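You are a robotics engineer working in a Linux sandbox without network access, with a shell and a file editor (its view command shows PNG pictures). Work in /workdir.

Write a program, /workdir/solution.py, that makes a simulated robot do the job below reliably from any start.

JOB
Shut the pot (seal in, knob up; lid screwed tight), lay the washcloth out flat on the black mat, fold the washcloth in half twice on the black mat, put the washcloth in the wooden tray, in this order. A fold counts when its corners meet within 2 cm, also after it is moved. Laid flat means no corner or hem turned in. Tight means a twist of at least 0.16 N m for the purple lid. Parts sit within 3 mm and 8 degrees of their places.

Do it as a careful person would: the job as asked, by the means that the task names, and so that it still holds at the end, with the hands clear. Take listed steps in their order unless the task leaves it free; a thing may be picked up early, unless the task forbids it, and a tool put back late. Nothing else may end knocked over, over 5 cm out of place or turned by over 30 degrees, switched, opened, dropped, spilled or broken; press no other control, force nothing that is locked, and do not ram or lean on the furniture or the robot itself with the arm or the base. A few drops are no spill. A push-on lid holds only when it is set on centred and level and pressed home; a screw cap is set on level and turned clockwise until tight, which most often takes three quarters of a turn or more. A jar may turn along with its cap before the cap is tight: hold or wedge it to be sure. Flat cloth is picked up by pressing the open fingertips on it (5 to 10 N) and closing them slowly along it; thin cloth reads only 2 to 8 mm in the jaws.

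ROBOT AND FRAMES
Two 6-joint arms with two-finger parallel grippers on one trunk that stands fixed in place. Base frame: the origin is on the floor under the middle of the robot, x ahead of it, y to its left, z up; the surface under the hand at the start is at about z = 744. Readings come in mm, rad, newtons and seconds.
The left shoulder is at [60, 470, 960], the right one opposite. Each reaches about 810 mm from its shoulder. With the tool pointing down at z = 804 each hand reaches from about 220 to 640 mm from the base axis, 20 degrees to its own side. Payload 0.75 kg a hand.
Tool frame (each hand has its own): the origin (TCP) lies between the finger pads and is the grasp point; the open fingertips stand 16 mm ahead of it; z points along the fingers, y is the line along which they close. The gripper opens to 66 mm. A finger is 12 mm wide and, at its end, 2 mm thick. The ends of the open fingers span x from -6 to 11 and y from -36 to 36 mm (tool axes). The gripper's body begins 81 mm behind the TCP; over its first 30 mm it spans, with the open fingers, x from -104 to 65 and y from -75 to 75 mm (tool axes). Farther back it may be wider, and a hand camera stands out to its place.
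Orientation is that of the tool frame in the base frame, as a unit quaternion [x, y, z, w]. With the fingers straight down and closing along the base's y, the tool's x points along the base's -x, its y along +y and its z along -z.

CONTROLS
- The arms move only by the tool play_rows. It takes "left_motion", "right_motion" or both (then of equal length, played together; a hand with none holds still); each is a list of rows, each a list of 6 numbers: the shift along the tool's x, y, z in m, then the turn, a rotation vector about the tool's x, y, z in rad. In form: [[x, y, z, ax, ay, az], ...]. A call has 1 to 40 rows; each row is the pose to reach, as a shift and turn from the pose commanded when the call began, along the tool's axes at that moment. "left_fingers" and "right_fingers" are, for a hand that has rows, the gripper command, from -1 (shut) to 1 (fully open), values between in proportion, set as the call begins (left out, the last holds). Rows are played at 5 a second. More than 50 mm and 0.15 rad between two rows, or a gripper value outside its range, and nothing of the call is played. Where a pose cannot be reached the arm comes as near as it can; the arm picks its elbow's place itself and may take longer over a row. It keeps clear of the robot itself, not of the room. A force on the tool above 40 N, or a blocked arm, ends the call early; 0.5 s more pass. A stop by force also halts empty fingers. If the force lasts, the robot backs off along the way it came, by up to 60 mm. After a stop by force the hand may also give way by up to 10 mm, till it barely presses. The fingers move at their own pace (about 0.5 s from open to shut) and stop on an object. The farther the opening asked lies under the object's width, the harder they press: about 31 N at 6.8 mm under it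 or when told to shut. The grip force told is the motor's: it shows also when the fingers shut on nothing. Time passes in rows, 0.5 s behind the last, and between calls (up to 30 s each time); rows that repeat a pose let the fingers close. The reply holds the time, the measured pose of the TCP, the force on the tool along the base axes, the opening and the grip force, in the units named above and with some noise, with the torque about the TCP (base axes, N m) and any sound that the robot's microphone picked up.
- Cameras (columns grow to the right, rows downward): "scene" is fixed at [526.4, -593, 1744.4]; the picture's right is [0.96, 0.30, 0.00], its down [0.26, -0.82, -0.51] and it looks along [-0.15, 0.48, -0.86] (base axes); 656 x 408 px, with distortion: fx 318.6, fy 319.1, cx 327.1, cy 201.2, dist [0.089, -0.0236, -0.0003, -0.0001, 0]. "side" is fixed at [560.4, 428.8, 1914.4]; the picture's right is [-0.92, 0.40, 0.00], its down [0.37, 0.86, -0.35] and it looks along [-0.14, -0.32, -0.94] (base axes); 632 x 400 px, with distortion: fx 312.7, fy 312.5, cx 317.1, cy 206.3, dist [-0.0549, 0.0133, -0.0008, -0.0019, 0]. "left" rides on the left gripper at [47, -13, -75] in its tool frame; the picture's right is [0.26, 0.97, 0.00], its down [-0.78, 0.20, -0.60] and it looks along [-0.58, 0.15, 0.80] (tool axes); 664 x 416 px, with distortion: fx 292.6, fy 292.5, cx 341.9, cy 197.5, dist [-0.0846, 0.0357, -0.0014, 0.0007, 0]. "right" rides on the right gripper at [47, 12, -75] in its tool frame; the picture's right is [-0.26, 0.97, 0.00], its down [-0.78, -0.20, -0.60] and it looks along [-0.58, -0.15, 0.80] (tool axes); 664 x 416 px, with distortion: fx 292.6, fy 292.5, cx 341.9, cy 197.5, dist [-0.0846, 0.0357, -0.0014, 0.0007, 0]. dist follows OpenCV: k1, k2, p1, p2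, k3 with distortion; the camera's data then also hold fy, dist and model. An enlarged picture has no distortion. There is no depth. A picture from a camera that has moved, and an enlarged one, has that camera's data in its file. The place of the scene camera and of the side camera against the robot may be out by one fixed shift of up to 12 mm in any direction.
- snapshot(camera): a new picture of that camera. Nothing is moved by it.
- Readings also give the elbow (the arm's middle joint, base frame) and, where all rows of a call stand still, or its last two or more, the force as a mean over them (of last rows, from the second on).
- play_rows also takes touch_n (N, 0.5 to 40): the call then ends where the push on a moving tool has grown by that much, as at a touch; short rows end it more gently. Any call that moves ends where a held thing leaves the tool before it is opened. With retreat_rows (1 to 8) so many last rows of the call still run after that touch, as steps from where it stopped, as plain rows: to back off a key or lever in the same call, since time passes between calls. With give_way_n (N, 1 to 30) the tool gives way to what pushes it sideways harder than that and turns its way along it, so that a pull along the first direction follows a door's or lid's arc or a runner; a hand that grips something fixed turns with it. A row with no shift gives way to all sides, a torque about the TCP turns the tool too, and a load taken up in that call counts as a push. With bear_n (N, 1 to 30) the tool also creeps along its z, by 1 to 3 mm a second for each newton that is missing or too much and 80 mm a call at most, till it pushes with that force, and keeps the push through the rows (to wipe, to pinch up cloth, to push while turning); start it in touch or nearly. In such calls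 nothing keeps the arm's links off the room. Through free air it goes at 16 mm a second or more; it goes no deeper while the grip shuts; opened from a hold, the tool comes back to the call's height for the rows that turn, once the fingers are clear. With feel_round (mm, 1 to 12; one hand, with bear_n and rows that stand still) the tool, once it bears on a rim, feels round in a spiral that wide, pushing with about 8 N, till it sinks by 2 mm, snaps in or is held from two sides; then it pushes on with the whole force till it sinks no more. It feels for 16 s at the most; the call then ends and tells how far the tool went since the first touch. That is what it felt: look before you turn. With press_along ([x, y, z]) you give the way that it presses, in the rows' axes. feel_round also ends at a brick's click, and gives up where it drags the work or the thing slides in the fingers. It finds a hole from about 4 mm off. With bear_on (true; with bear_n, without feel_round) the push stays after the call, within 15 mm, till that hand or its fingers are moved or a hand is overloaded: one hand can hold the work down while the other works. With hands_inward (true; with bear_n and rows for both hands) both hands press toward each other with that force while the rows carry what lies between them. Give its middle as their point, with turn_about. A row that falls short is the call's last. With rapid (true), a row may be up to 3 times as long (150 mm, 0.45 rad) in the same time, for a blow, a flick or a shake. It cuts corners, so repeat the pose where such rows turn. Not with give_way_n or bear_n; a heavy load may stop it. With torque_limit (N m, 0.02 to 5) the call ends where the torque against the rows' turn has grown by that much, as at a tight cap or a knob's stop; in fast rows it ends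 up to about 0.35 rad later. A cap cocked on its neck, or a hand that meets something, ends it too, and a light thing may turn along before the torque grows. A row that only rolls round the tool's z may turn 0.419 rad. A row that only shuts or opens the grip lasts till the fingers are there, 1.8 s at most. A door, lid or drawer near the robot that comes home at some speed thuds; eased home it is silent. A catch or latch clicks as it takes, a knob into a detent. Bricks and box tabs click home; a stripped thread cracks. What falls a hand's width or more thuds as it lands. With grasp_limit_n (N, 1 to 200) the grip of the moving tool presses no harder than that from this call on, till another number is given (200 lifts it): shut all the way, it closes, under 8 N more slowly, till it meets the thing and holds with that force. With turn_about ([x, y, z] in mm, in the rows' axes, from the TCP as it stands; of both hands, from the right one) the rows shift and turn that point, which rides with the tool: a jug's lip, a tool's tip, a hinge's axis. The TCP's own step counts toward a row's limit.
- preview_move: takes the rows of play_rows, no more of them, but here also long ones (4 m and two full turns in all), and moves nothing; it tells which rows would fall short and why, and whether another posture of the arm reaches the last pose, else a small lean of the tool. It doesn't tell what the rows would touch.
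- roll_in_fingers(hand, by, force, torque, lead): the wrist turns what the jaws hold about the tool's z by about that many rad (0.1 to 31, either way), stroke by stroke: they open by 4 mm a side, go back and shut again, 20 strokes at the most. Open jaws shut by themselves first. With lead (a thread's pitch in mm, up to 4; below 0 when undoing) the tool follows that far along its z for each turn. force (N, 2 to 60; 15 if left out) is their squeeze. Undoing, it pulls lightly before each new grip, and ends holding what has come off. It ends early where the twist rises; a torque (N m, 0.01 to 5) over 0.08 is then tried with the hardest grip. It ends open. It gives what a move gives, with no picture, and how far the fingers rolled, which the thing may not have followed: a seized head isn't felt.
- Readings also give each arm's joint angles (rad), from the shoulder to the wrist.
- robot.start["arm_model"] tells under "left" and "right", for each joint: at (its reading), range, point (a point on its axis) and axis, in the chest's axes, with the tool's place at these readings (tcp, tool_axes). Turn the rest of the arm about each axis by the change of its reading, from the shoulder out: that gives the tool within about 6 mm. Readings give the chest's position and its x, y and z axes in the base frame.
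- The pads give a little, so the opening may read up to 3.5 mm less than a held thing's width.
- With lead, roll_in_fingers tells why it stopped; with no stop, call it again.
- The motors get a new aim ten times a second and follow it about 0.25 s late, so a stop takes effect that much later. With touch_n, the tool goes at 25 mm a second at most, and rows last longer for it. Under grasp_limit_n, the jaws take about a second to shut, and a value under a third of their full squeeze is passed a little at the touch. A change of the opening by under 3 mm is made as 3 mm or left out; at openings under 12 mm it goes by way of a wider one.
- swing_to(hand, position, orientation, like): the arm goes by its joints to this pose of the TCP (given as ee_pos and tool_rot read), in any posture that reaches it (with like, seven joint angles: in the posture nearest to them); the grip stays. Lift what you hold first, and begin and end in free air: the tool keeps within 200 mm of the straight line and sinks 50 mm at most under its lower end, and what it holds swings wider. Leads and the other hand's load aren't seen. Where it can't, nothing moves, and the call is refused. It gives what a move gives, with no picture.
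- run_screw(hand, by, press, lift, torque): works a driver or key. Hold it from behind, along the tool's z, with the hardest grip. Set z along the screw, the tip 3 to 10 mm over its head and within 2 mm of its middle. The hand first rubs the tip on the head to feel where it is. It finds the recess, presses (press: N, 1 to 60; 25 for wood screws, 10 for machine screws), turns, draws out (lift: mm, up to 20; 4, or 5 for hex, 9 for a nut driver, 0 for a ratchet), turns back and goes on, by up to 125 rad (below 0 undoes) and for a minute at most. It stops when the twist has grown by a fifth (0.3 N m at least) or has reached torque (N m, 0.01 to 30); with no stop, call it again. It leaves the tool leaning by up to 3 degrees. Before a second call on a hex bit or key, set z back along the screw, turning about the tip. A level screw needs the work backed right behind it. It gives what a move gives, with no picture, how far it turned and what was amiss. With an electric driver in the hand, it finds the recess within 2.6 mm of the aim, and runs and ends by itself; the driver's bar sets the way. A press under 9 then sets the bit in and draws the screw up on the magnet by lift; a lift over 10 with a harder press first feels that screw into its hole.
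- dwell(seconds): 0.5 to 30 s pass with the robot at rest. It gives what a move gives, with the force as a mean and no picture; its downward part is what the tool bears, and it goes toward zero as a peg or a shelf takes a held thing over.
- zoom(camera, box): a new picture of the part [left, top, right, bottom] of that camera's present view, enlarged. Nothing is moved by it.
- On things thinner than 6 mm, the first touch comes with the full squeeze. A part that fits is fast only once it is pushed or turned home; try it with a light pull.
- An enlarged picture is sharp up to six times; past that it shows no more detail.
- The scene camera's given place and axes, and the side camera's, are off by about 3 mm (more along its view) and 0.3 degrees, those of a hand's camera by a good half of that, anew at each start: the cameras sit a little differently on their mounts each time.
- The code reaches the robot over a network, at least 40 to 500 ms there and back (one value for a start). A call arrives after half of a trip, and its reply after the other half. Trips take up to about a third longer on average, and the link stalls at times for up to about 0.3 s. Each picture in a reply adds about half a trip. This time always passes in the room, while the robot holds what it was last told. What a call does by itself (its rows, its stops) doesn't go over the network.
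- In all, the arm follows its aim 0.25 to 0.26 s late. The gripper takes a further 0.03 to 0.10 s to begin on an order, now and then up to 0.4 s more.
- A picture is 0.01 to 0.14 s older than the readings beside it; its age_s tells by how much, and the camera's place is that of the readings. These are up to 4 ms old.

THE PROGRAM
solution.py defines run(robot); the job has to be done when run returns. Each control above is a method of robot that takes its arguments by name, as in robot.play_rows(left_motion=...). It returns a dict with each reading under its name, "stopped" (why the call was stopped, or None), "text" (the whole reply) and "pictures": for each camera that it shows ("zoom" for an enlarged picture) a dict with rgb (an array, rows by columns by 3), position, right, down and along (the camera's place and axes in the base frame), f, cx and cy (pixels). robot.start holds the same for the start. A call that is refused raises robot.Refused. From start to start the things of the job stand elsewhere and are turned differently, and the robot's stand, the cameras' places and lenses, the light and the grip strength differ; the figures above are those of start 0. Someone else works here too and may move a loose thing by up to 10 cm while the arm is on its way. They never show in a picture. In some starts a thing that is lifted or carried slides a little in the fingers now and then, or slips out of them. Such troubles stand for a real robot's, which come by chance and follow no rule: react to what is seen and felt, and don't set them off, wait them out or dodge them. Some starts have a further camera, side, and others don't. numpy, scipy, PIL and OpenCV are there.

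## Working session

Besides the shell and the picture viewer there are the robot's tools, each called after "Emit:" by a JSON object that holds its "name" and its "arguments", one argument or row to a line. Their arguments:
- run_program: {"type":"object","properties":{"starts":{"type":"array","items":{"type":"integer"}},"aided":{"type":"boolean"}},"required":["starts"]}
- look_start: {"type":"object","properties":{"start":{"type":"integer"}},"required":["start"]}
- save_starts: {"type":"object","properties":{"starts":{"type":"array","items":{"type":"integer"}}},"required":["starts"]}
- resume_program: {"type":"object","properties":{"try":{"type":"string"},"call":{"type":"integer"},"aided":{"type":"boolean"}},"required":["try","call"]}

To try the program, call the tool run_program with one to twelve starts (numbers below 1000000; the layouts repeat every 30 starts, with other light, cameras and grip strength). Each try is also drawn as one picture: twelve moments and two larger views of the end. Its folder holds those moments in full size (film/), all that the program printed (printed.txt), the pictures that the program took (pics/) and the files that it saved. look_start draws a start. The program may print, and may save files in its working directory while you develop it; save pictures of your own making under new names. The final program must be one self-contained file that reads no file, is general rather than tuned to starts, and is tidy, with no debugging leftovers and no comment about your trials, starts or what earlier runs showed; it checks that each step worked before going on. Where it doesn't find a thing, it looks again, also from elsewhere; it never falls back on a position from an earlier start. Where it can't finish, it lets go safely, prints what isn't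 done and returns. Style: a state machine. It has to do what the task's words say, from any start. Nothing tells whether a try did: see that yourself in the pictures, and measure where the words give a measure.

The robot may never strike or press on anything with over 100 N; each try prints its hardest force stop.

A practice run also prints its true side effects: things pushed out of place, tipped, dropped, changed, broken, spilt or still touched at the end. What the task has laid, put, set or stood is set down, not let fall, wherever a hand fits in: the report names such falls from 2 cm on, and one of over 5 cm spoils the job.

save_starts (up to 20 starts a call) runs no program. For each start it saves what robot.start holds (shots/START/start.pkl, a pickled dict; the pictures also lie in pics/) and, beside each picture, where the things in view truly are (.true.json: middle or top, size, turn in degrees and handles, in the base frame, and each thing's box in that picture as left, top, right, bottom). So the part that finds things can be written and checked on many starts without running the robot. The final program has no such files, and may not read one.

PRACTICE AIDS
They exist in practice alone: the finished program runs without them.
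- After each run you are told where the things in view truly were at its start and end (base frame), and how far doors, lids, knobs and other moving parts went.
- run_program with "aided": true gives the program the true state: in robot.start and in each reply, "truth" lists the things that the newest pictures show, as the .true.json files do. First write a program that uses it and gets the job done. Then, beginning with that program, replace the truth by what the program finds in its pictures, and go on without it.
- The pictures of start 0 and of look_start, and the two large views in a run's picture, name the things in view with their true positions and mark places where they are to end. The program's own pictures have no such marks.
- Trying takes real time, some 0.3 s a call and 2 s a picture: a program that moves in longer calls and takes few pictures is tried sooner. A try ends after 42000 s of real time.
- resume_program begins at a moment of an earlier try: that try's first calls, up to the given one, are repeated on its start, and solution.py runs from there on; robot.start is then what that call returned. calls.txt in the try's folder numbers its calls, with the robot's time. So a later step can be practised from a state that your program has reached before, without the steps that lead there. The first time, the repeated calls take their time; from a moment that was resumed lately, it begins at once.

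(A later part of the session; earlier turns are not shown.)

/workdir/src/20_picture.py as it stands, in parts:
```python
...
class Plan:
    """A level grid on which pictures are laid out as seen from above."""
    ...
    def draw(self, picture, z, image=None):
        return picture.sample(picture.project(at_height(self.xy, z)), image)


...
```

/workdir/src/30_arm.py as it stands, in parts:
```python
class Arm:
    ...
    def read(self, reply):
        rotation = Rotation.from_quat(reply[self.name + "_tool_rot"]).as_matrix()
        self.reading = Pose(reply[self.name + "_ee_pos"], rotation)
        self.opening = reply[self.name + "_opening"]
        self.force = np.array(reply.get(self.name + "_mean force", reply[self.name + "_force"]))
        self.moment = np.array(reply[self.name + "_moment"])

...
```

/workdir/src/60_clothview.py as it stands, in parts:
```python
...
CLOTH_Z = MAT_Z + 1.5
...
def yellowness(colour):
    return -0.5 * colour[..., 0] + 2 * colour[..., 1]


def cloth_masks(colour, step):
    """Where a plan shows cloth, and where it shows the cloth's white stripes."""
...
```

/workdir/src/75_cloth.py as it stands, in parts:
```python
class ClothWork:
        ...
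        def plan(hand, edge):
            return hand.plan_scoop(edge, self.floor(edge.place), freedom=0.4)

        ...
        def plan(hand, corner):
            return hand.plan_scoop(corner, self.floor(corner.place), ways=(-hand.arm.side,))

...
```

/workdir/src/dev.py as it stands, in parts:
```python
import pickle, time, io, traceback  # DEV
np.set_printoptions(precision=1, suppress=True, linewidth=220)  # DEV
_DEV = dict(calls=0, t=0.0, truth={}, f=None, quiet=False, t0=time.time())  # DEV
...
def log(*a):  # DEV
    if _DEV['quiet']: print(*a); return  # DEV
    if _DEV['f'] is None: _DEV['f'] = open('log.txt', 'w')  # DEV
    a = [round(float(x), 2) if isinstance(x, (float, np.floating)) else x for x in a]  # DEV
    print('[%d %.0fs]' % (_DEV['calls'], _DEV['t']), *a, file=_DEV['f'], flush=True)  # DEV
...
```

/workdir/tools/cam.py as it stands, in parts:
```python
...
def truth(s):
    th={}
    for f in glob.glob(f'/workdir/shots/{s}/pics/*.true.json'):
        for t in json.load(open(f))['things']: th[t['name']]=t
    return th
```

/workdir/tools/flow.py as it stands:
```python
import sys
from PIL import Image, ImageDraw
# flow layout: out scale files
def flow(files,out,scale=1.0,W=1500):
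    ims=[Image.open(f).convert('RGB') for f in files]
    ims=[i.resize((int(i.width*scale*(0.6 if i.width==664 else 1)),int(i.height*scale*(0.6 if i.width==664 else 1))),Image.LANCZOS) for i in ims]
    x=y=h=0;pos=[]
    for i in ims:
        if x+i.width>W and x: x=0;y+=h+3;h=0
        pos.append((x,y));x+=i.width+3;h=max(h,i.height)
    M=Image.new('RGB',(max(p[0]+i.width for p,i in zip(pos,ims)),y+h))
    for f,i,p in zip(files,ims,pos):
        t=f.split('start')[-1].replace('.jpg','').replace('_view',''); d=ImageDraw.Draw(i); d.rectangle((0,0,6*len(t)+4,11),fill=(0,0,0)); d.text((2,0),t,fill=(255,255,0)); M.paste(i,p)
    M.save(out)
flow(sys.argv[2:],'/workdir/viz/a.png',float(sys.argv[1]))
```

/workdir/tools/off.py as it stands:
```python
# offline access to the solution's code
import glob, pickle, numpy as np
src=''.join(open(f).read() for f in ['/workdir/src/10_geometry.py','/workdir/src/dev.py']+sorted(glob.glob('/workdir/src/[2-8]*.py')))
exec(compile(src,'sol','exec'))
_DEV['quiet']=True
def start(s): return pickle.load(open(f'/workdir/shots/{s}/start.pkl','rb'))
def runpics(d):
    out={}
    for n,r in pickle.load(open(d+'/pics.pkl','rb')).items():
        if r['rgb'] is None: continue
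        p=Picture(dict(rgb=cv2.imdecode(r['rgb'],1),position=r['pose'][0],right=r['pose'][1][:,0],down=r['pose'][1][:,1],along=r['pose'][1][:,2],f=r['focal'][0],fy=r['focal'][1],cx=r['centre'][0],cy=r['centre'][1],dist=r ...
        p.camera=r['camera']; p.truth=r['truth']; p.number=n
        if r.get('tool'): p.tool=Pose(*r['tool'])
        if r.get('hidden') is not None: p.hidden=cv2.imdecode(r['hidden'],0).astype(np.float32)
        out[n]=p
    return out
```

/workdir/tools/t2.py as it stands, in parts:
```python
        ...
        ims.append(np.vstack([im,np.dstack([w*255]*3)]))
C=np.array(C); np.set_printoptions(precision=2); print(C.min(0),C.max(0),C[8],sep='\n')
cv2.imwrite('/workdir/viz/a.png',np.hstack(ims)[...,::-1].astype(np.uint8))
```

Emit:
{"name": "run_program", "arguments": {
  "starts": [0,1,3,8,9,23],
  "aided": true
}}

```text
start 0: the program ran to its end; ended at 262 s after 145 calls; force stops 0; side effects: none; picture: runs/049_start0/film.png
truly, at the start (base frame, mm): body butter pot middle [329.0, 371.0, 766.0], turned -95.0 degrees; white seal middle [410.0, 619.0, 746.0], turned 43.0 degrees; purple lid middle [315.0, 464.0, 750.0], turned -130.0 degrees; washcloth middle [557.0, 480.0, 757.0], its own corners [[566.0, 472.0, 741.0], [602.0, 387.0, 741.0], [498.0, 544.0, 741.0], [534.0, 624.0, 746.0]], 30% lying open; black mat top [490.0, 50.0, 744.0], turned -90.0 degrees; cloth tray top [495.0, -363.0, 746.0], turned -90.0 degrees
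truly, at the end (base frame, mm): body butter pot middle [329.0, 371.0, 766.0], turned -95.0 degrees; white seal middle [410.0, 619.0, 746.0], turned 43.0 degrees; purple lid middle [315.0, 464.0, 750.0], turned -130.0 degrees; washcloth middle [453.0, 161.0, 749.0], its own corners [[599.0, 187.0, 747.0], [528.0, 221.0, 745.0], [382.0, 9.0, 745.0], [380.0, 29.0, 747.0]], 49% lying open; black mat top [490.0, 50.0, 744.0], turned -90.0 degrees; cloth tray top [495.0, -363.0, 746.0], turned -90.0 degrees
trail: the cloth is not where it was
fold_twice: the hand did not get to the cloth

start 1: the program ran to its end; ended at 267 s after 158 calls; force stops 0; side effects: none; picture: runs/049_start1/film.png
truly, at the start (base frame, mm): body butter pot middle [445.0, 289.0, 766.0], turned -64.0 degrees; white seal middle [361.0, 307.0, 746.0], turned -175.0 degrees; purple lid middle [412.0, 507.0, 750.0], turned -92.0 degrees; washcloth middle [627.0, 368.0, 763.0], its own corners [[663.0, 378.0, 741.0], [699.0, 279.0, 749.0], [511.0, 372.0, 741.0], [567.0, 477.0, 741.0]], 26% lying open; black mat top [540.0, 0.0, 744.0], turned -90.0 degrees; cloth tray top [532.0, -413.0, 746.0], turned -75.0 degrees
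truly, at the end (base frame, mm): body butter pot middle [445.0, 289.0, 766.0], turned -64.0 degrees; white seal middle [361.0, 307.0, 746.0], turned -175.0 degrees; purple lid middle [412.0, 507.0, 750.0], turned -92.0 degrees; washcloth middle [599.0, 19.0, 749.0], its own corners [[653.0, 190.0, 745.0], [466.0, -7.0, 755.0], [659.0, -174.0, 765.0], [516.0, 68.0, 749.0]], 55% lying open; black mat top [540.0, 0.0, 744.0], turned -90.0 degrees; cloth tray top [532.0, -413.0, 746.0], turned -75.0 degrees
stretch: no second corner trails flat
trail: the cloth is not where it was
trail: the cloth is not where it was
trail: the cloth is not where it was

start 3: the program ran to its end; ended at 271 s after 170 calls; force stops 0; side effects: washcloth is still touched; picture: runs/049_start3/film.png
truly, at the start (base frame, mm): body butter pot middle [446.0, 355.0, 766.0], turned 69.0 degrees; white seal middle [415.0, 537.0, 746.0], turned -52.0 degrees; purple lid middle [506.0, 480.0, 751.0], turned 1.0 degrees; washcloth middle [615.0, 383.0, 757.0], its own corners [[627.0, 353.0, 745.0], [673.0, 286.0, 741.0], [544.0, 415.0, 745.0], [616.0, 527.0, 743.0]], 33% lying open; black mat top [590.0, 0.0, 744.0], turned -90.0 degrees; cloth tray top [541.0, -382.0, 746.0], turned -90.0 degrees
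truly, at the end (base frame, mm): body butter pot middle [446.0, 355.0, 766.0], turned 69.0 degrees; white seal middle [415.0, 537.0, 746.0], turned -52.0 degrees; purple lid middle [507.0, 480.0, 750.0], turned 3.0 degrees; washcloth middle [535.0, 80.0, 757.0], its own corners [[541.0, -33.0, 752.0], [672.0, 165.0, 765.0], [561.0, -21.0, 745.0], [374.0, -6.0, 760.0]], 46% lying open; black mat top [590.0, 0.0, 744.0], turned -90.0 degrees; cloth tray top [541.0, -382.0, 746.0], turned -90.0 degrees; wooden tray middle [541.0, -382.0, 754.0], turned -90.0 degrees
stretch: no corner trails flat
trail: the hand did not get to the cloth
trail: the cloth is not where it was
trail: the hand did not get to the cloth
stretch: no corner trails flat
trail: the cloth is not where it was
trail: the hand did not get to the cloth

start 8: the program ran to its end; ended at 265 s after 148 calls; force stops 0; side effects: none; picture: runs/049_start8/film.png
truly, at the start (base frame, mm): body butter pot middle [383.0, 267.0, 766.0], turned -100.0 degrees; white seal middle [280.0, 385.0, 746.0], turned -117.0 degrees; purple lid middle [347.0, 530.0, 750.0], turned -71.0 degrees; washcloth middle [474.0, 392.0, 758.0], its own corners [[512.0, 395.0, 743.0], [551.0, 297.0, 748.0], [422.0, 443.0, 741.0], [424.0, 530.0, 748.0]], 29% lying open; black mat top [440.0, 0.0, 744.0], turned -90.0 degrees; cloth tray top [482.0, -371.0, 746.0], turned -93.0 degrees
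truly, at the end (base frame, mm): body butter pot middle [383.0, 267.0, 766.0], turned -100.0 degrees; white seal middle [280.0, 385.0, 746.0], turned -117.0 degrees; purple lid middle [347.0, 530.0, 750.0], turned -71.0 degrees; washcloth middle [491.0, -30.0, 746.0], its own corners [[346.0, 111.0, 755.0], [351.0, -171.0, 745.0], [636.0, -175.0, 751.0], [620.0, 106.0, 775.0]], 100% lying open; black mat top [440.0, 0.0, 744.0], turned -90.0 degrees; cloth tray top [482.0, -371.0, 746.0], turned -93.0 degrees
stretch: no corner trails flat
stretch: no second corner trails flat

start 9: the program ran to its end; ended at 291 s after 148 calls; force stops 0; side effects: washcloth is still touched; picture: runs/049_start9/film.png
truly, at the start (base frame, mm): body butter pot middle [306.0, 319.0, 766.0], turned -93.0 degrees; white seal middle [394.0, 351.0, 746.0], turned 6.0 degrees; purple lid middle [368.0, 487.0, 750.0], turned 169.0 degrees; washcloth middle [550.0, 413.0, 762.0], its own corners [[563.0, 410.0, 741.0], [593.0, 322.0, 746.0], [496.0, 465.0, 741.0], [568.0, 547.0, 744.0]], 24% lying open; black mat top [490.0, 50.0, 744.0], turned -90.0 degrees; cloth tray top [534.0, -301.0, 746.0], turned -90.0 degrees
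truly, at the end (base frame, mm): body butter pot middle [306.0, 319.0, 766.0], turned -93.0 degrees; white seal middle [394.0, 351.0, 746.0], turned 6.0 degrees; purple lid middle [368.0, 487.0, 750.0], turned 169.0 degrees; washcloth middle [471.0, 89.0, 753.0], its own corners [[630.0, 124.0, 771.0], [457.0, -44.0, 745.0], [320.0, -8.0, 745.0], [476.0, 149.0, 753.0]], 41% lying open; black mat top [490.0, 50.0, 744.0], turned -90.0 degrees; cloth tray top [534.0, -301.0, 746.0], turned -90.0 degrees; wooden tray middle [534.0, -301.0, 754.0], turned -90.0 degrees
stretch: no second corner trails flat

start 23: the program ran to its end; ended at 262 s after 137 calls; force stops 0; side effects: none; picture: runs/049_start23/film.png
truly, at the start (base frame, mm): body butter pot middle [316.0, 413.0, 766.0], turned -118.0 degrees; white seal middle [238.0, 442.0, 746.0], turned -86.0 degrees; purple lid middle [277.0, 526.0, 750.0], turned -117.0 degrees; washcloth middle [508.0, 464.0, 760.0], its own corners [[530.0, 458.0, 741.0], [565.0, 387.0, 741.0], [420.0, 462.0, 742.0], [456.0, 606.0, 743.0]], 32% lying open; black mat top [440.0, 100.0, 744.0], turned -90.0 degrees; cloth tray top [457.0, -309.0, 746.0], turned -98.0 degrees; wooden tray middle [457.0, -309.0, 754.0], turned -98.0 degrees
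truly, at the end (base frame, mm): body butter pot middle [316.0, 413.0, 766.0], turned -118.0 degrees; white seal middle [238.0, 442.0, 746.0], turned -86.0 degrees; purple lid middle [277.0, 526.0, 750.0], turned -117.0 degrees; washcloth middle [480.0, 41.0, 745.0], its own corners [[345.0, 180.0, 745.0], [623.0, 187.0, 745.0], [627.0, -105.0, 745.0], [341.0, -99.0, 753.0]], 97% lying open; black mat top [440.0, 100.0, 744.0], turned -90.0 degrees; cloth tray top [457.0, -309.0, 746.0], turned -98.0 degrees; wooden tray middle [457.0, -309.0, 754.0], turned -98.0 degrees
fold_once: the fingers closed on nothing
```

```bash
cd /workdir; W=200 ./lg 049_start0 | grep -v calibrate | head -90
```

```text
== 049_start0
[0 0s] STATE survey 1
[0 0s] mat [479.9  49.2] 0.54 off [-10.1  -0.8   0. ]
[20 25s] walls [309. 634.]
[20 25s] STATE find_cloth 1
[20 25s]   T  pot [329.0, 371.0, 766.0] yaw -95.0 tilt 0 [740.0, 792.0]
[20 25s]   T seal [410.0, 619.0, 746.0] yaw 43.0 tilt 0 [740.0, 752.0]
[20 25s]   T  lid [315.0, 464.0, 750.0] yaw -130.0 tilt 0 [740.0, 761.0]
[26 31s] cloth [[556, 471, -3], [592, 386, -3], [488, 543, -3], [524, 623, 2]] open 0.3 top 52.0 pairs 92 all 247
[26 31s] sheet [536.2 477.9] sides [127.6 199.2  10.3 243.6] fill 1.619 gaps [6.6 2.8 1.3 7.1] shown 1.0 turn 28.18 scores [0.0, -0.2, 0.0, 0.0]
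[26 31s] STATE judge_cloth 1
[27 33s] STATE trail 1
[31 39s]   close look left [484.2 557.6] None [-3.7 14.4] None
[31 39s] TROUBLE trail the cloth is not where it was
[32 39s] STATE find_cloth 2
[38 47s] sheet [536.3 477.9] sides [126.8 198.6  12.  243.5] fill 1.603 gaps [6.  2.  0.8 8.7] shown 1.0 turn 28.46 scores [0.0, -0.2, 0.0, 0.0]
[38 47s] STATE judge_cloth 2
[39 49s] STATE trail 2
[43 56s]   close look left [609.7 424.9] [-3.3  1.1] [17.9 38.7] [14.6 39.8]
[45 60s]   landed left [598.  429.   -2.8] off [-6.7  1.2  6.3] yaw 70.67 lean [-2.6  0.9] [10.5 -0.8  8.7]
[46 62s]   shut left 2.0 moved [-8.3  3.6  6.2] [ 6.9 -0.8 10.6]
[47 62s] cloth [[553, 467, -3], [611, 364, 10], [489, 543, -3], [523, 624, 1]] open 0.3 top 37.0 pairs 119 all 275
[48 66s]   carried left 2.0 [540.  497.3 395.2] off [ 2.4  1.6 -4.8] yaw 70.67 tilt 16.23
[49 71s]   carried left 2.0 [365.8  86.6 448.3] off [-4.4 -2.4 -1.7] yaw -50.86 tilt 30.84
[51 75s] HANG 346.0 ('true', 342, 'held at', array([ 71., 216., 248., 345.]))
[53 83s]   carried left 2.0 [ 262.6 -128.6  368.1] off [-2.4  1.4 -7.9] yaw -50.86 tilt 46.93
[54 88s]   carried left 1.6 [586.9 182.7  13.5] off [-0.5 -9.7 -6.5] yaw -50.86 tilt 8.62
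[54 88s] STATE stretch 1
[58 93s] cloth [[433, 72, 1], [533, 173, 41], [401, 108, 3], [365, -54, 3]] open 0.4 top 45.0 pairs 152 all 285
[60 98s]   close look right [368.6 -55.7] [-3.4  1.8] [ 3.7 -2. ] [ 0.3 -0.1]
[62 102s]   landed right [370.3 -46.5   1.2] off [4.7 6.2 0.8] yaw -34.76 lean [1.6 2.3] [ -9.4 -11.9  14.5]
[63 104s]   shut right 1.6 moved [7.3 9.6 1.2] [-3.8 -5.1 10.1]
[64 104s] cloth [[432, 71, 1], [533, 173, 42], [401, 108, 2], [380, -39, 12]] open 0.4 top 44.0 pairs 149 all 263
[65 110s]   carried left 1.6 [263.6 203.5 283. ] off [-1.4  0.9  3. ] yaw -8.4 tilt 0.63
[65 110s]   carried right 1.6 [ 264.5 -124.   276.7] off [-0.5 -0.5 -3.3] yaw 7.7 tilt 0.15
[66 114s]   carried left 1.6 [602.9 202.3  18. ] off [-2.1 -0.2 -2. ] yaw -8.4 tilt 11.22
[66 114s]   carried right 1.6 [ 603.7 -116.8   23.6] off [-1.3  6.7  3.6] yaw 7.7 tilt 22.61
[71 121s] cloth [[380, 53, 1], [535, 168, 13], [426, 79, 1], [601, -121, 32]] open 0.52 top 32.0 pairs 268 all 297
[73 125s] cloth [[380, 53, 1], [535, 168, 13], [426, 79, 1], [601, -121, 31]] open 0.52 top 31.0 pairs 267 all 297
[73 125s]   close look left [382.7  47.9] [-0.5  0.8] [ 2.9 -5.3] [ 2.4 -4.5]
[75 130s]   landed left [391.2  50.    1.2] off [ 3.5 -2.7  1.4] yaw -82.44 lean [2.7 0.4] [-9.5  9.3 10.9]
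[76 136s]   shut left 2.3 moved [12.4  0.7  2. ] [-4.8  5.   8.9]
[77 136s] cloth [[404, 56, 1], [535, 168, 12], [426, 79, 1], [601, -121, 30]] open 0.51 top 30.0 pairs 266 all 297
[77 136s] STATE lay 1
[79 146s]   carried left 2.3 [711.4 130.  317. ] off [-5.9  2.8 -3. ] yaw -90.0 tilt 66.62
[79 146s]   carried right 1.2 [ 715.7 -138.4  320.3] off [-1.6 -0.3  0.3] yaw -90.0 tilt 66.98
[81 152s]   carried left 2.3 [352.  124.6   9.4] off [ 4.7 -2.6  1.4] yaw -135.0 tilt 0.84
[81 152s]   carried right 1.2 [ 349.7 -140.2    7. ] off [ 2.3 -2.1 -1. ] yaw -45.0 tilt 0.48
[87 160s] cloth [[334, 143, 4], [623, 152, 1], [630, -140, 1], [339, -150, 7]] open 1.0 top 9.0 pairs 291 all 415
[87 160s] sheet [482.6  -0.7] sides [297.  300.3 295.5 295.3] fill 0.973 gaps [3.8 4.8 4.8 4.4] shown 1.0 turn 1.8 scores [0.9, 0.6, 0.7, 0.9]
[87 160s] STATE judge_cloth 3
[88 163s] STATE fold_once 1
[91 168s]   close look left [329.1 145.9] [-1.9 -0.7] [-4.8  2.6] [-6.6  1.9]
[92 168s]   close look right [ 340.  -154.2] [-4.  -0.5] [ 1.1 -4.5] [-2.9 -5. ]
[94 173s]   landed left [333.9 139.1   1.2] off [ 3.7 -4.2  0.6] yaw -132.32 lean [ 2.1 -1.9] [-10.7  11.5  17.3]
[94 173s]   landed right [ 342.1 -148.2    1.2] off [4.9 5.9 0.7] yaw 136.72 lean [1.9 2. ] [-8.2 -9.4 13.3]
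[95 174s]   shut left 1.6 moved [ 9.2 -8.5  1.5] [-3.2  3.4 11. ]
[95 174s]   shut right 1.6 moved [8.5 9.6 1.2] [-2.9 -3.3  9. ]
[97 174s] cloth [[345, 133, 5], [623, 152, 1], [630, -140, 1], [352, -141, 12]] open 1.0 top 12.0 pairs 279 all 399
[98 179s]   carried left 1.6 [229.4 129.2 108.1] off [ 0.4 -0.  -1.9] yaw -96.88 tilt 0.42
[98 179s]   carried right 1.6 [ 229.8 -139.8  108.9] off [ 0.8  0.4 -1.1] yaw 96.88 tilt 0.48
[99 179s] cloth [[233, 132, 109], [477, 140, 1], [470, -152, 1], [230, -140, 118]] open 0.83 top 119.0 pairs 267 all 391
[99 179s]   tail [array([481.9, 136.7]), array([ 474.8, -156.9])] [array([ 5.1, -3.5]), array([ 5. , -5.1])]
[100 183s]   carried left 1.6 [463.7 124.7   7.4] off [-0.6 -0.2 -0.6] yaw -46.38 tilt 0.27
[100 183s]   carried right 1.6 [ 456.2 -143.8    8.2] off [-1.6  0.5  0.2] yaw 43.62 tilt 0.29
[101 183s] cloth [[465, 125, 9], [476, 140, 1], [470, -152, 1], [451, -147, 18]] open 0.52 top 18.0 pairs 26 all 292
[107 191s] cloth [[475, 134, 8], [476, 140, 1], [470, -152, 1], [466, -156, 5]] open 0.52 top 11.0 pairs 9 all 296
[107 191s] sheet [403.5  -8.4] sides [141.6 295.6 140.8 294.2] fill 1.017 gaps [2.3 1.6 1.2 3. ] shown 1.0 turn -1.25 scores [1.0, 0.9, 0.8, 0.8]
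[107 191s] STATE fold_twice 1
[110 198s]   close look left [477.7 135.6] [-0.6  5.3] [2.8 1.4] [1.2 0.6]
[111 198s]   close look right [336.2 142.3] [-7.6  4.2] [-138.6    8.1] [-146.2   12.3]
[112 200s]    told: {'right hand out of reach, approached as far as the arm can': 'row 3 (row 3: joint 2 at its end (1 is at the shoulder); short by 9.0 mm and 0.035 rad)'}
[112 200s] TROUBLE fold_twice the hand did not get to the cloth
[113 200s] STATE find_cloth 3
[120 210s] sheet [403.2  -8.3] sides [141.1 295.5 142.1 294.7] fill 1.019 gaps [1.4 2.  1.  3.5] shown 1.0 turn -1.25 scores [1.0, 0.9, 0.8, 0.8]
[120 210s] STATE judge_cloth 4
[121 213s] STATE trail 3
[125 220s]   close look left [403. 138.] [0.2 3.4] [-71.9   3.7] [-71.7   7.1]
[127 224s]   landed left [402.7 132.4   1.2] off [ 2.7 -5.5  1.5] yaw -2.7 lean [-0.1 -2.8] [-6.1  7.8 12. ]
[128 226s]   shut left 2.0 moved [ 1.3 -9.6  2.8] [-4.3  5.  13.3]
[129 226s] cloth [[469, 142, 10], [467, 143, 1], [468, -152, 1], [469, -137, 6]] open 0.49 top 23.0 pairs 16 all 295
[130 230s]   carried left 2.0 [403.6 -10.1 393.6] off [-1.3 -0.7 -6.4] yaw -2.7 tilt 40.63
[131 233s]   carried left 2.0 [369.2  81.9 452.1] off [-0.4  0.9  2.1] yaw -51.49 tilt 33.18
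[133 237s] HANG 290.0 ('true', 289, 'held at', array([ 70.,  71., 292., 297.]))
[135 244s]   carried left 2.0 [265.1 -40.8 323.7] off [ 0.1 -0.8  3.7] yaw -51.49 tilt 21.04
[136 249s]   carried left 2.0 [545.1 241.4  16. ] off [-2.8 -1.4 -4. ] yaw -51.49 tilt 0.71
[138 252s] STATE find_cloth 4
[145 260s] cloth [[589, 186, 3], [518, 220, 1], [372, 8, 1], [370, 28, 3]] open 0.49 top 22.0 pairs 79 all 281
[145 260s] sheet [442.1 155.1] sides [293.  143.1 286.6 120.6] fill 1.086 gaps [ 3.8 10.2  3.3  1.2] shown 1.0 turn 37.16 scores [0.8, 0.7, 0.7, 0.0]
[145 260s] STATE judge_cloth 5
```

```bash
cd /workdir && rm -f viz/a.png; python3 tools/flow.py 0.5 runs/049_start0/d*.jpg; grep -h "walls\|real sec" runs/049*/log.txt
```

```text
[20 25s] walls [309. 634.]
[145 260s] real seconds 412.57
[20 23s] walls [309. 646.]
[158 266s] real seconds 384.66
[20 24s] walls [309. 646.]
[137 262s] real seconds 516.94
[20 21s] walls [309. 650.]
[170 271s] real seconds 337.03
[20 23s] walls [309. 646.]
[148 264s] real seconds 451.29
[20 26s] walls [305. 646.]
[148 291s] real seconds 490.72
```

View /workdir/viz/a.png

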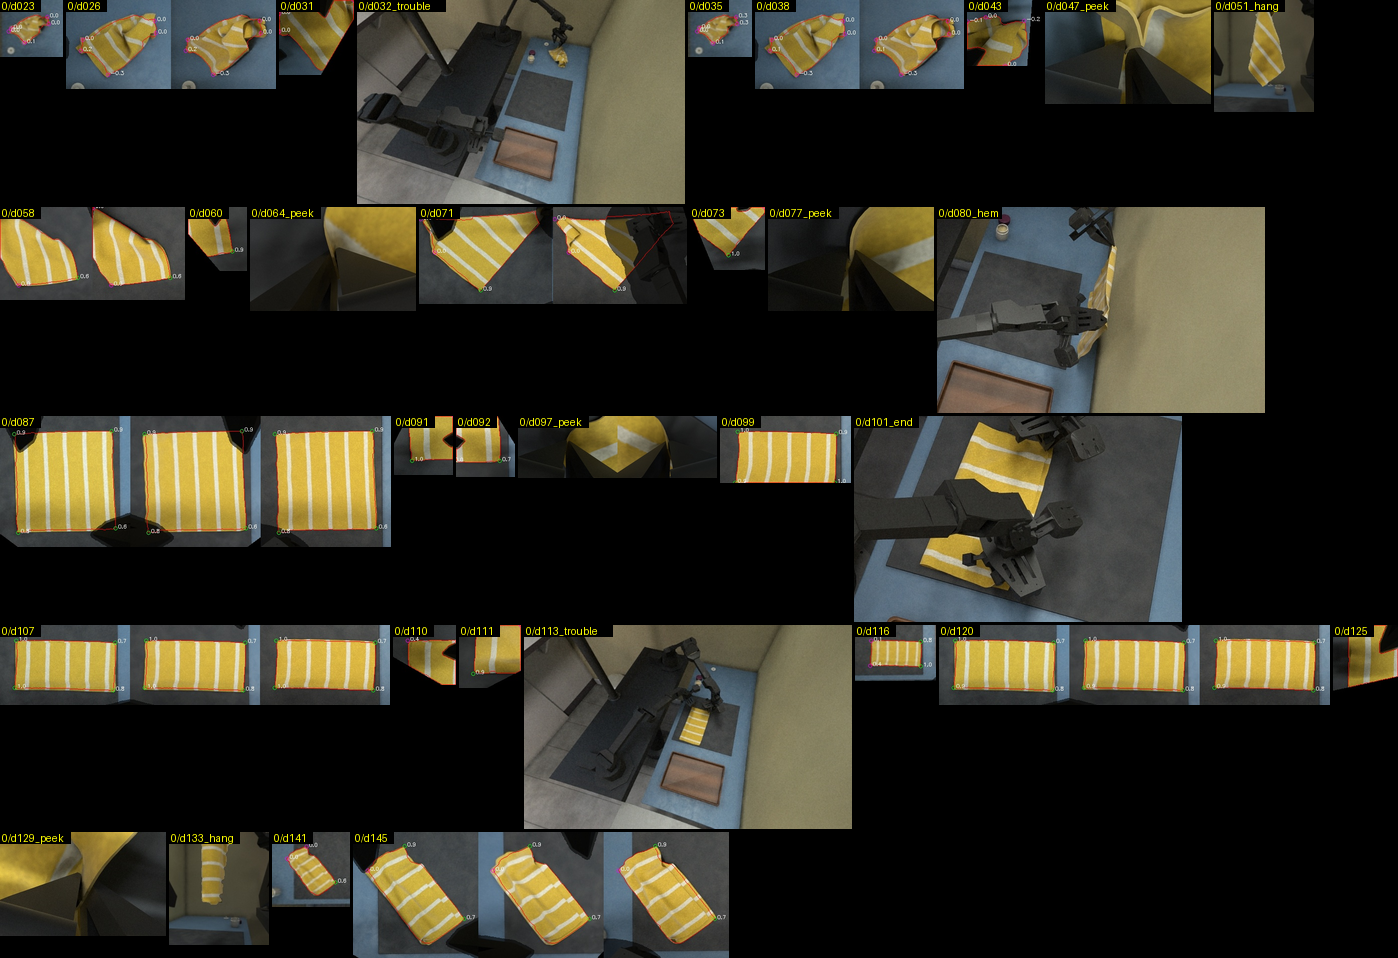

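```bash
cd /workdir && cat > lg <<'E'
#!/bin/bash
# lg RUNDIR... : short log ; X=extra pattern to drop, G=pattern to keep
cd /workdir; for r in "$@"; do for d in runs/$r*/; do echo "== $d"; grep -v "view area\|variant\|checkp\|calibrate\|told: {'stopped\|  T \|${X:-zzzz}" $d/log.txt -h | grep "${G:-.}" | cut -c1-${W:-190} | awk '{k=$0; sub(/^\[[^]]*\] /,"",k); if(k!=p)print; p=k}'; done; done
E
G="STATE\|TROUBLE\|HANG\|told\|stopped\|shut\|sheet\|close" X="judge\|find_cloth" W=170 ./lg 049_start1 049_start3 049_start8
```

```text
== runs/049_start1/
[0 0s] STATE survey 1
[26 28s] sheet [631.6 386. ] sides [171.4 134.6 203.5  89.3] fill 0.995 gaps [9.4 4.3 7.6 0.6] shown 1.0 turn -33.69 scores [0.0, 0.0, 0.0, 0.0]
[27 30s] STATE trail 1
[31 36s]   close look left [693.1 413.2] [-0.3 -0.3] [25.7 25.1] [25.4 24.8]
[34 41s]   shut left 2.2 moved [-6.4 -7.1 -0.9] [11.1 -0.2  5.6]
[39 53s] HANG 290.0 ('true', 321, 'held at', array([101., 146., 297., 324.]))
[51 77s] sheet [510.6 143.1] sides [ 48.6 332.  141.2 256.9] fill 1.059 gaps [16.3 10.1  5.7  5. ] shown 1.0 turn -42.79 scores [0.0, 0.0, 0.0, -0.0]
[52 79s] STATE trail 2
[56 87s]   close look left [569.6 246.7] [ 1.3 -2.4] [21.1 49.5] [22.4 47.1]
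[59 97s]   shut left 4.2 moved [ 9.9 -8.4  4.5] [ 1.1  0.2 10.8]
[64 108s] HANG 272.0 ('true', 277, 'held at', array([110., 129., 247., 286.]))
[76 131s] sheet [504.9 185.5] sides [293.3 102.3 278.8  22.1] fill 1.557 gaps [12.7 19.  12.2  3.4] shown 1.0 turn 23.95 scores [0.0, 0.0, 0.0, 0.0]
[77 133s] STATE trail 3
[81 141s]   close look left [621.5 218.8] [ 0.9 -0.1] [47.1 57.6] [48.  57.5]
[84 146s]   shut left 2.0 moved [-10.5  -0.1  -0.3] [ 4.7 -1.7  4.4]
[89 157s] HANG 348.0 ('true', 342, 'held at', array([ 61., 169., 273., 347.]))
[92 169s] STATE stretch 1
[98 179s]   close look right [372.9 -19.4] [-3.   1.2] [ 0.4 -2.6] [-2.6 -1.4]
[101 184s]   shut right 1.8 moved [11.   5.2  2.2] [-3.6 -5.2 10.4]
[109 202s] TROUBLE stretch no second corner trails flat
[119 213s] sheet [579.3  34.1] sides [175.7 133.1 262.  371.1] fill 1.076 gaps [35.2  1.1 10.1  6.1] shown 1.0 turn -1.82 scores [0.0, 0.0, 0.0, 0.0]
[120 215s] STATE trail 4
[124 223s]   close look left [632.8 193.4] None [-24.6  -6.8] None
[124 223s] TROUBLE trail the cloth is not where it was
[132 231s] sheet [581.8  35.5] sides [164.6 144.3 260.7 371. ] fill 1.082 gaps [36.2  1.   9.2  6.3] shown 1.0 turn -1.82 scores [0.0, 0.0, 0.0, 0.0]
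[133 233s] STATE trail 5
[137 240s]   close look left [608.8 172.6] None [-48.6 -27.6] None
[137 240s] TROUBLE trail the cloth is not where it was
[145 248s] sheet [579.3  33. ] sides [178.3 130.8 260.8 369.3] fill 1.079 gaps [38.9  0.7  9.6  5.8] shown 1.0 turn -1.8 scores [0.0, 0.0, 0.0, 0.0]
[146 250s] STATE trail 6
[150 258s]   close look left [585.  151.7] None [-72.5 -48.5] None
[150 258s] TROUBLE trail the cloth is not where it was
[158 266s] sheet [582.1  35.5] sides [163.7 145.2 261.2 369.9] fill 1.080 gaps [36.7  1.2  9.5  6.2] shown 1.0 turn -1.81 scores [0.0, 0.0, 0.0, 0.0]
== runs/049_start3/
[0 0s] STATE survey 1
[26 27s] sheet [606.6 392.5] sides [150.4 208.5  43.4 251.3] fill 1.227 gaps [ 9.1  1.2 16.5 39.3] shown 1.0 turn 26.54 scores [0.0, 0.0, 0.0, 0.0]
[27 28s] STATE trail 1
[31 34s]   close look left [632.6 490.9] [3.1 1.5] [ 17.2 -43.8] [ 20.3 -42.3]
[34 39s]   shut left 2.0 moved [-10.4  -3.5   0.2] [10.6  0.3  4.3]
[39 51s] HANG 340.0 ('true', 350, 'held at', array([ 33., 206., 280., 352.]))
[42 62s] STATE stretch 1
[46 67s] TROUBLE stretch no corner trails flat
[56 78s] sheet [513.1 103.5] sides [376.4  38.8 346.9  75.5] fill 2.107 gaps [ 9.4 51.6  3.2  6.7] shown 1.0 turn 36.99 scores [0.0, 0.0, 0.0, 0.0]
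[57 80s] STATE trail 2
[61 87s]   close look left [398.2 -20.7] [-0.1 -0.3] [ 43.8 -12.3] [ 43.8 -12.7]
[62 89s]    told: {'left hand out of reach, approached as far as the arm can': 'row 2 (row 2: joint 2 at its end (1 is at the shoulder); short by 6.0 mm and 0.0 rad)'}
[62 89s] TROUBLE trail the hand did not get to the cloth
[70 98s] sheet [515.9 103.1] sides [376.2  46.2 339.2  72.8] fill 2.042 gaps [ 8.5 53.1  2.3  6.7] shown 1.0 turn 36.92 scores [0.0, 0.0, 0.0, 0.0]
[71 100s] STATE trail 3
[75 107s]   close look left [661.5 187.3] None [ 26.2 -38.3] None
[75 107s] TROUBLE trail the cloth is not where it was
[83 115s] sheet [515.5 104.3] sides [374.9  46.6 341.7  72.9] fill 2.027 gaps [ 9.1 51.5  2.1  7.1] shown 1.0 turn 36.98 scores [0.0, 0.0, 0.0, 0.0]
[84 117s] STATE trail 4
[88 124s]   close look left [429.2 -24.8] [-0.1 -1.5] [ -3.1 -56.4] [ -3.3 -57.9]
[89 126s]    told: {'left hand out of reach, approached as far as the arm can': 'row 3 (row 3: joint 2 at its end (1 is at the shoulder); short by 9.0 mm and 0.017 rad)'}
[89 126s] TROUBLE trail the hand did not get to the cloth
[97 134s] sheet [517.  103.4] sides [375.6  49.4 338.2  70.8] fill 2.021 gaps [ 8.3 53.9  2.2  6.9] shown 1.0 turn 36.8 scores [0.0, 0.0, 0.0, 0.0]
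[98 136s] STATE trail 5
[102 143s]   close look left [601.3 215. ] [ 5.2 -7.4] [-34.  -10.6] [-28.8 -18.1]
[105 153s]   shut left 2.6 moved [ 5.1 -9.  -0.3] [-3.9  3.4  6.5]
[110 164s] HANG 360.0 ('true', 368, 'held at', array([ 25., 240., 241., 370.]))
[113 177s] STATE stretch 2
[117 181s] TROUBLE stretch no corner trails flat
[127 192s] sheet [575.4  75.4] sides [ 47.5 395.4 152.1 295.1] fill 1.557 gaps [16.8 15.9  6.4  5. ] shown 1.0 turn -33.69 scores [0.0, 0.0, 0.4, 0.0]
[128 194s] STATE trail 6
[132 202s]   close look left [470.1 -61.8] None [ 72.8 -10.5] None
[132 202s] TROUBLE trail the cloth is not where it was
[140 210s] sheet [575.1  78.5] sides [ 37.3 394.9 152.6 302.7] fill 1.612 gaps [30.8 16.   5.8  5.3] shown 1.0 turn -33.49 scores [0.0, 0.0, 0.4, 0.0]
[141 212s] STATE trail 7
[145 219s]   close look left [436.7 -58.8] [-0.1 -1. ] [39.4 -7.4] [39.3 -8.4]
[146 220s]    told: {'left hand out of reach, approached as far as the arm can': 'row 2 (row 2: joint 2 at its end (1 is at the shoulder); short by 3.0 mm and 0.0 rad)'}
[146 220s] TROUBLE trail the hand did not get to the cloth
[154 229s] sheet [574.5  78.6] sides [ 38.8 393.7 153.3 302.8] fill 1.587 gaps [29.4 18.3  6.3  5.1] shown 1.0 turn -33.5 scores [0.0, 0.0, 0.4, 0.0]
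[155 231s] STATE trail 8
[159 238s]   close look left [404.4 -19.2] [ 2.7 -0.7] [ 7.1 32.1] [ 9.8 31.4]
[162 248s]   shut left 2.3 moved [ 8.9 -1.6 -0.8] [-4.4  4.8  8.8]
[167 259s] HANG 360.0 ('true', 369, 'held at', array([ 29., 235., 243., 370.]))
[170 271s] STATE stretch 3
== runs/049_start8/
[0 0s] STATE survey 1
[26 28s] sheet [470.4 398.2] sides [107.9 210.   37.  242.3] fill 1.589 gaps [2.5 2.5 1.3 2.7] shown 1.0 turn 33.92 scores [0.0, 0.4, 0.0, 0.0]
[27 30s] STATE trail 1
[31 35s]   close look left [399.5 476.4] [-1.   1.4] [-18.2  31.1] [-19.2  32.6]
[34 40s]   shut left 1.9 moved [ 6.  -6.7 -0.3] [-4.6  1.4  9.8]
[39 54s] HANG 318.0 ('true', 318, 'held at', array([ 96., 161., 300., 319.]))
[42 65s] STATE stretch 1
[46 70s] TROUBLE stretch no corner trails flat
[56 81s] sheet [472.8  60.2] sides [ 57.8 337.9 121.8 291.1] fill 1.386 gaps [3.7 3.6 1.1 5. ] shown 1.0 turn -35.27 scores [0.0, 0.6, 0.0, 0.0]
[57 83s] STATE trail 2
[61 91s]   close look left [362.2 -69.4] [0.1 0.3] [ 47.5 -16.7] [ 47.6 -16.3]
[64 97s]   shut left 1.9 moved [ 4.  12.3  1.1] [ 3.5 -7.2  5. ]
[69 108s] HANG 368.0 ('true', 373, 'held at', array([ 36., 226., 279., 376.]))
[72 120s] STATE stretch 2
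[78 130s]   close look right [360.3 -77.4] [-1.5  1.2] [2.6 0.4] [1.1 1.6]
[81 135s]   shut right 1.9 moved [8.4 7.  1.6] [-3.4 -4.7  9.9]
[89 151s] TROUBLE stretch no second corner trails flat
[99 162s] sheet [545.2  24.7] sides [ 87.6 222.4 269.7 369.7] fill 1.024 gaps [15.8  1.3  0.6 23.8] shown 1.0 turn 2.63 scores [0.0, 0.0, 0.0, 0.0]
[100 165s] STATE trail 3
[104 172s]   close look left [464.2 -79.2] [-0.8 -1.1] [ 59.5 -43.5] [ 58.7 -44.5]
[107 178s]   shut left 1.9 moved [3.  5.9 1.3] [-0.2 -0.7  3.7]
[112 188s] HANG 350.0 ('true', 357, 'held at', array([ 50., 196., 282., 360.]))
[115 201s] STATE stretch 3
[121 210s]   close look right [345.8 -68.7] [-1.6  1. ] [ 1.1 -0.9] [-0.6  0.1]
[124 215s]   shut right 1.9 moved [ 7.6 11.9  1.6] [-4.  -5.3 10.7]
[134 235s]   close look left [372.1 -19.2] [-3.2 -0.7] [1.4 1.6] [-1.8  0.8]
[137 241s]   shut left 1.5 moved [12.5  3.2  0.5] [-5.   7.   9.1]
[138 241s] STATE lay 1
[148 264s] sheet [490.3 -29.6] sides [295.3 287.6 295.6 297.7] fill 1.016 gaps [1.1 4.3 9.2 1.1] shown 1.0 turn -0.38 scores [0.0, 0.9, 0.9, 1.0]
```

```bash
cd /workdir && rm -f viz/a.png; python3 tools/flow.py 0.55 $(ls runs/049_start{1,3}/d*.jpg | grep -v "trouble\|peek")
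```

```text
(no output)
```

View /workdir/viz/a.png

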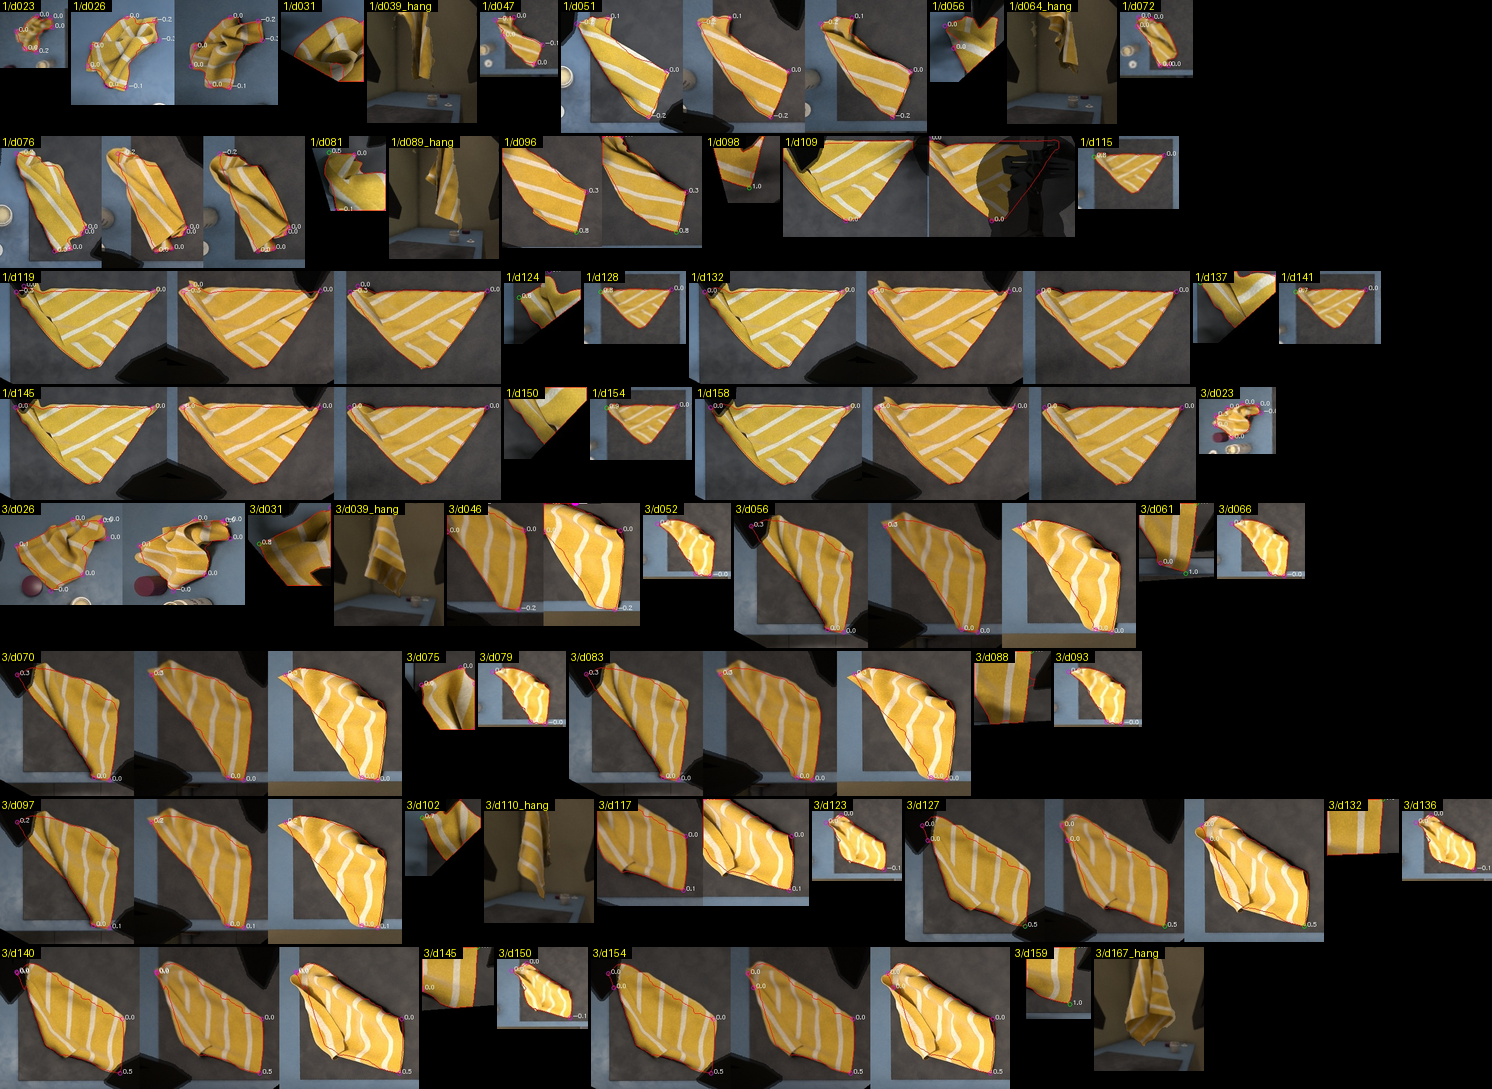

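```bash
cd /workdir && cat > tools/t_mask.py <<'E'
exec(open('/workdir/tools/off.py').read())
import sys
rows=[]
for d,ns in (('049_start3',(25,26,45,46,54,55,56)),('049_start1',(49,50,51,108,109)),('049_start8',(45,46,88,89))):
    P=runpics('/workdir/runs/'+d); ims=[]
    for n in ns:
        if n not in P: continue
        p=P[n]; c=np.array(p.truth['washcloth']['centre']); plan=Plan(c,200,1.5)
        col=plan.draw(p,CLOTH_Z); rgb=np.nan_to_num(plan.draw(p,CLOTH_Z,p.rgb.astype(np.float32))).astype(np.uint8)
        m,s=cloth_masks(col,1.5)[:2]
        y=(yellowness(col)>.62)
        print(d,n,p.camera,'table',p.table_colour.round(2),'yellow',np.median(col[y],axis=0).round(2),'rgb',np.median(rgb[y],axis=0),'stripe',np.median(col[s],axis=0).round(2) if s.any() else None)
        o=rgb.copy(); o[m]=(200,160,0); o[s>.5]=(255,255,255); ims.append(np.vstack([rgb,o]))
    rows.append(np.hstack(ims))
W=max(r.shape[1] for r in rows)
cv2.imwrite('/workdir/viz/a.png',cv2.resize(np.vstack([np.pad(r,((0,0),(0,W-r.shape[1]),(0,0))) for r in rows])[...,::-1],None,fx=.8,fy=.8))
E
sed -i 's/precision=1/precision=2/' src/dev.py; python3 tools/t_mask.py; sed -i 's/precision=2/precision=1/' src/dev.py
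```

```text
049_start3 25 left table [0.22 0.01 4.77] yellow [-1.47  0.35 -0.01] rgb [165. 127.  45.] stripe [-0.53  0.03  0.28]
049_start3 26 scene table [0.22 0.01 4.86] yellow [-1.31  0.27  0.1 ] rgb [199. 154.  60.] stripe [-0.56  0.03  0.34]
049_start3 45 right table [0.2  0.   4.77] yellow [-1.45  0.35 -0.  ] rgb [168. 128.  44.] stripe [-0.55  0.03  0.26]
049_start3 46 scene table [0.22 0.01 4.86] yellow [-1.34  0.31  0.32] rgb [249. 195.  76.] stripe [-0.47  0.05  0.59]
049_start3 54 left table [0.22 0.01 4.77] yellow [-1.42  0.34  0.11] rgb [185. 145.  52.] stripe [-0.55  0.04  0.37]
049_start3 55 right table [0.2  0.   4.77] yellow [-1.41  0.33 -0.06] rgb [158. 121.  42.] stripe [-0.58  0.04  0.18]
049_start3 56 scene table [0.22 0.01 4.86] yellow [-1.34  0.31  0.31] rgb [247. 193.  76.] stripe [-0.49  0.05  0.57]
049_start1 49 left table [0.38 0.01 4.69] yellow [-1.44  0.34  0.41] rgb [219. 184.  74.] stripe [-0.49  0.02  0.71]
049_start1 50 right table [ 0.25 -0.    5.02] yellow [-1.43  0.34  0.02] rgb [216. 168.  64.] stripe [-0.5   0.03  0.31]
049_start1 51 scene table [0.28 0.01 4.7 ] yellow [-1.41  0.33  0.25] rgb [195. 155.  60.] stripe [-0.51  0.03  0.53]
049_start1 108 left table [0.38 0.01 4.69] yellow [-1.41  0.34  0.35] rgb [207. 175.  71.] stripe [-0.51  0.03  0.66]
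049_start1 109 scene table [0.28 0.01 4.7 ] yellow [-1.36  0.31  0.3 ] rgb [203. 163.  66.] stripe [-0.51  0.02  0.56]
049_start8 45 right table [0.23 0.01 4.88] yellow [-1.46  0.35  0.06] rgb [197. 153.  55.] stripe [-0.53  0.03  0.33]
049_start8 46 scene table [0.29 0.01 4.64] yellow [-1.45  0.35  0.42] rgb [219. 175.  64.] stripe [-0.51  0.02  0.7 ]
049_start8 88 left table [0.2  0.01 4.6 ] yellow [-1.45  0.36  0.34] rgb [200. 155.  54.] stripe [-0.49  0.03  0.63]
049_start8 89 scene table [0.29 0.01 4.64] yellow [-1.42  0.33  0.43] rgb [219. 176.  68.] stripe [-0.5   0.02  0.72]
```

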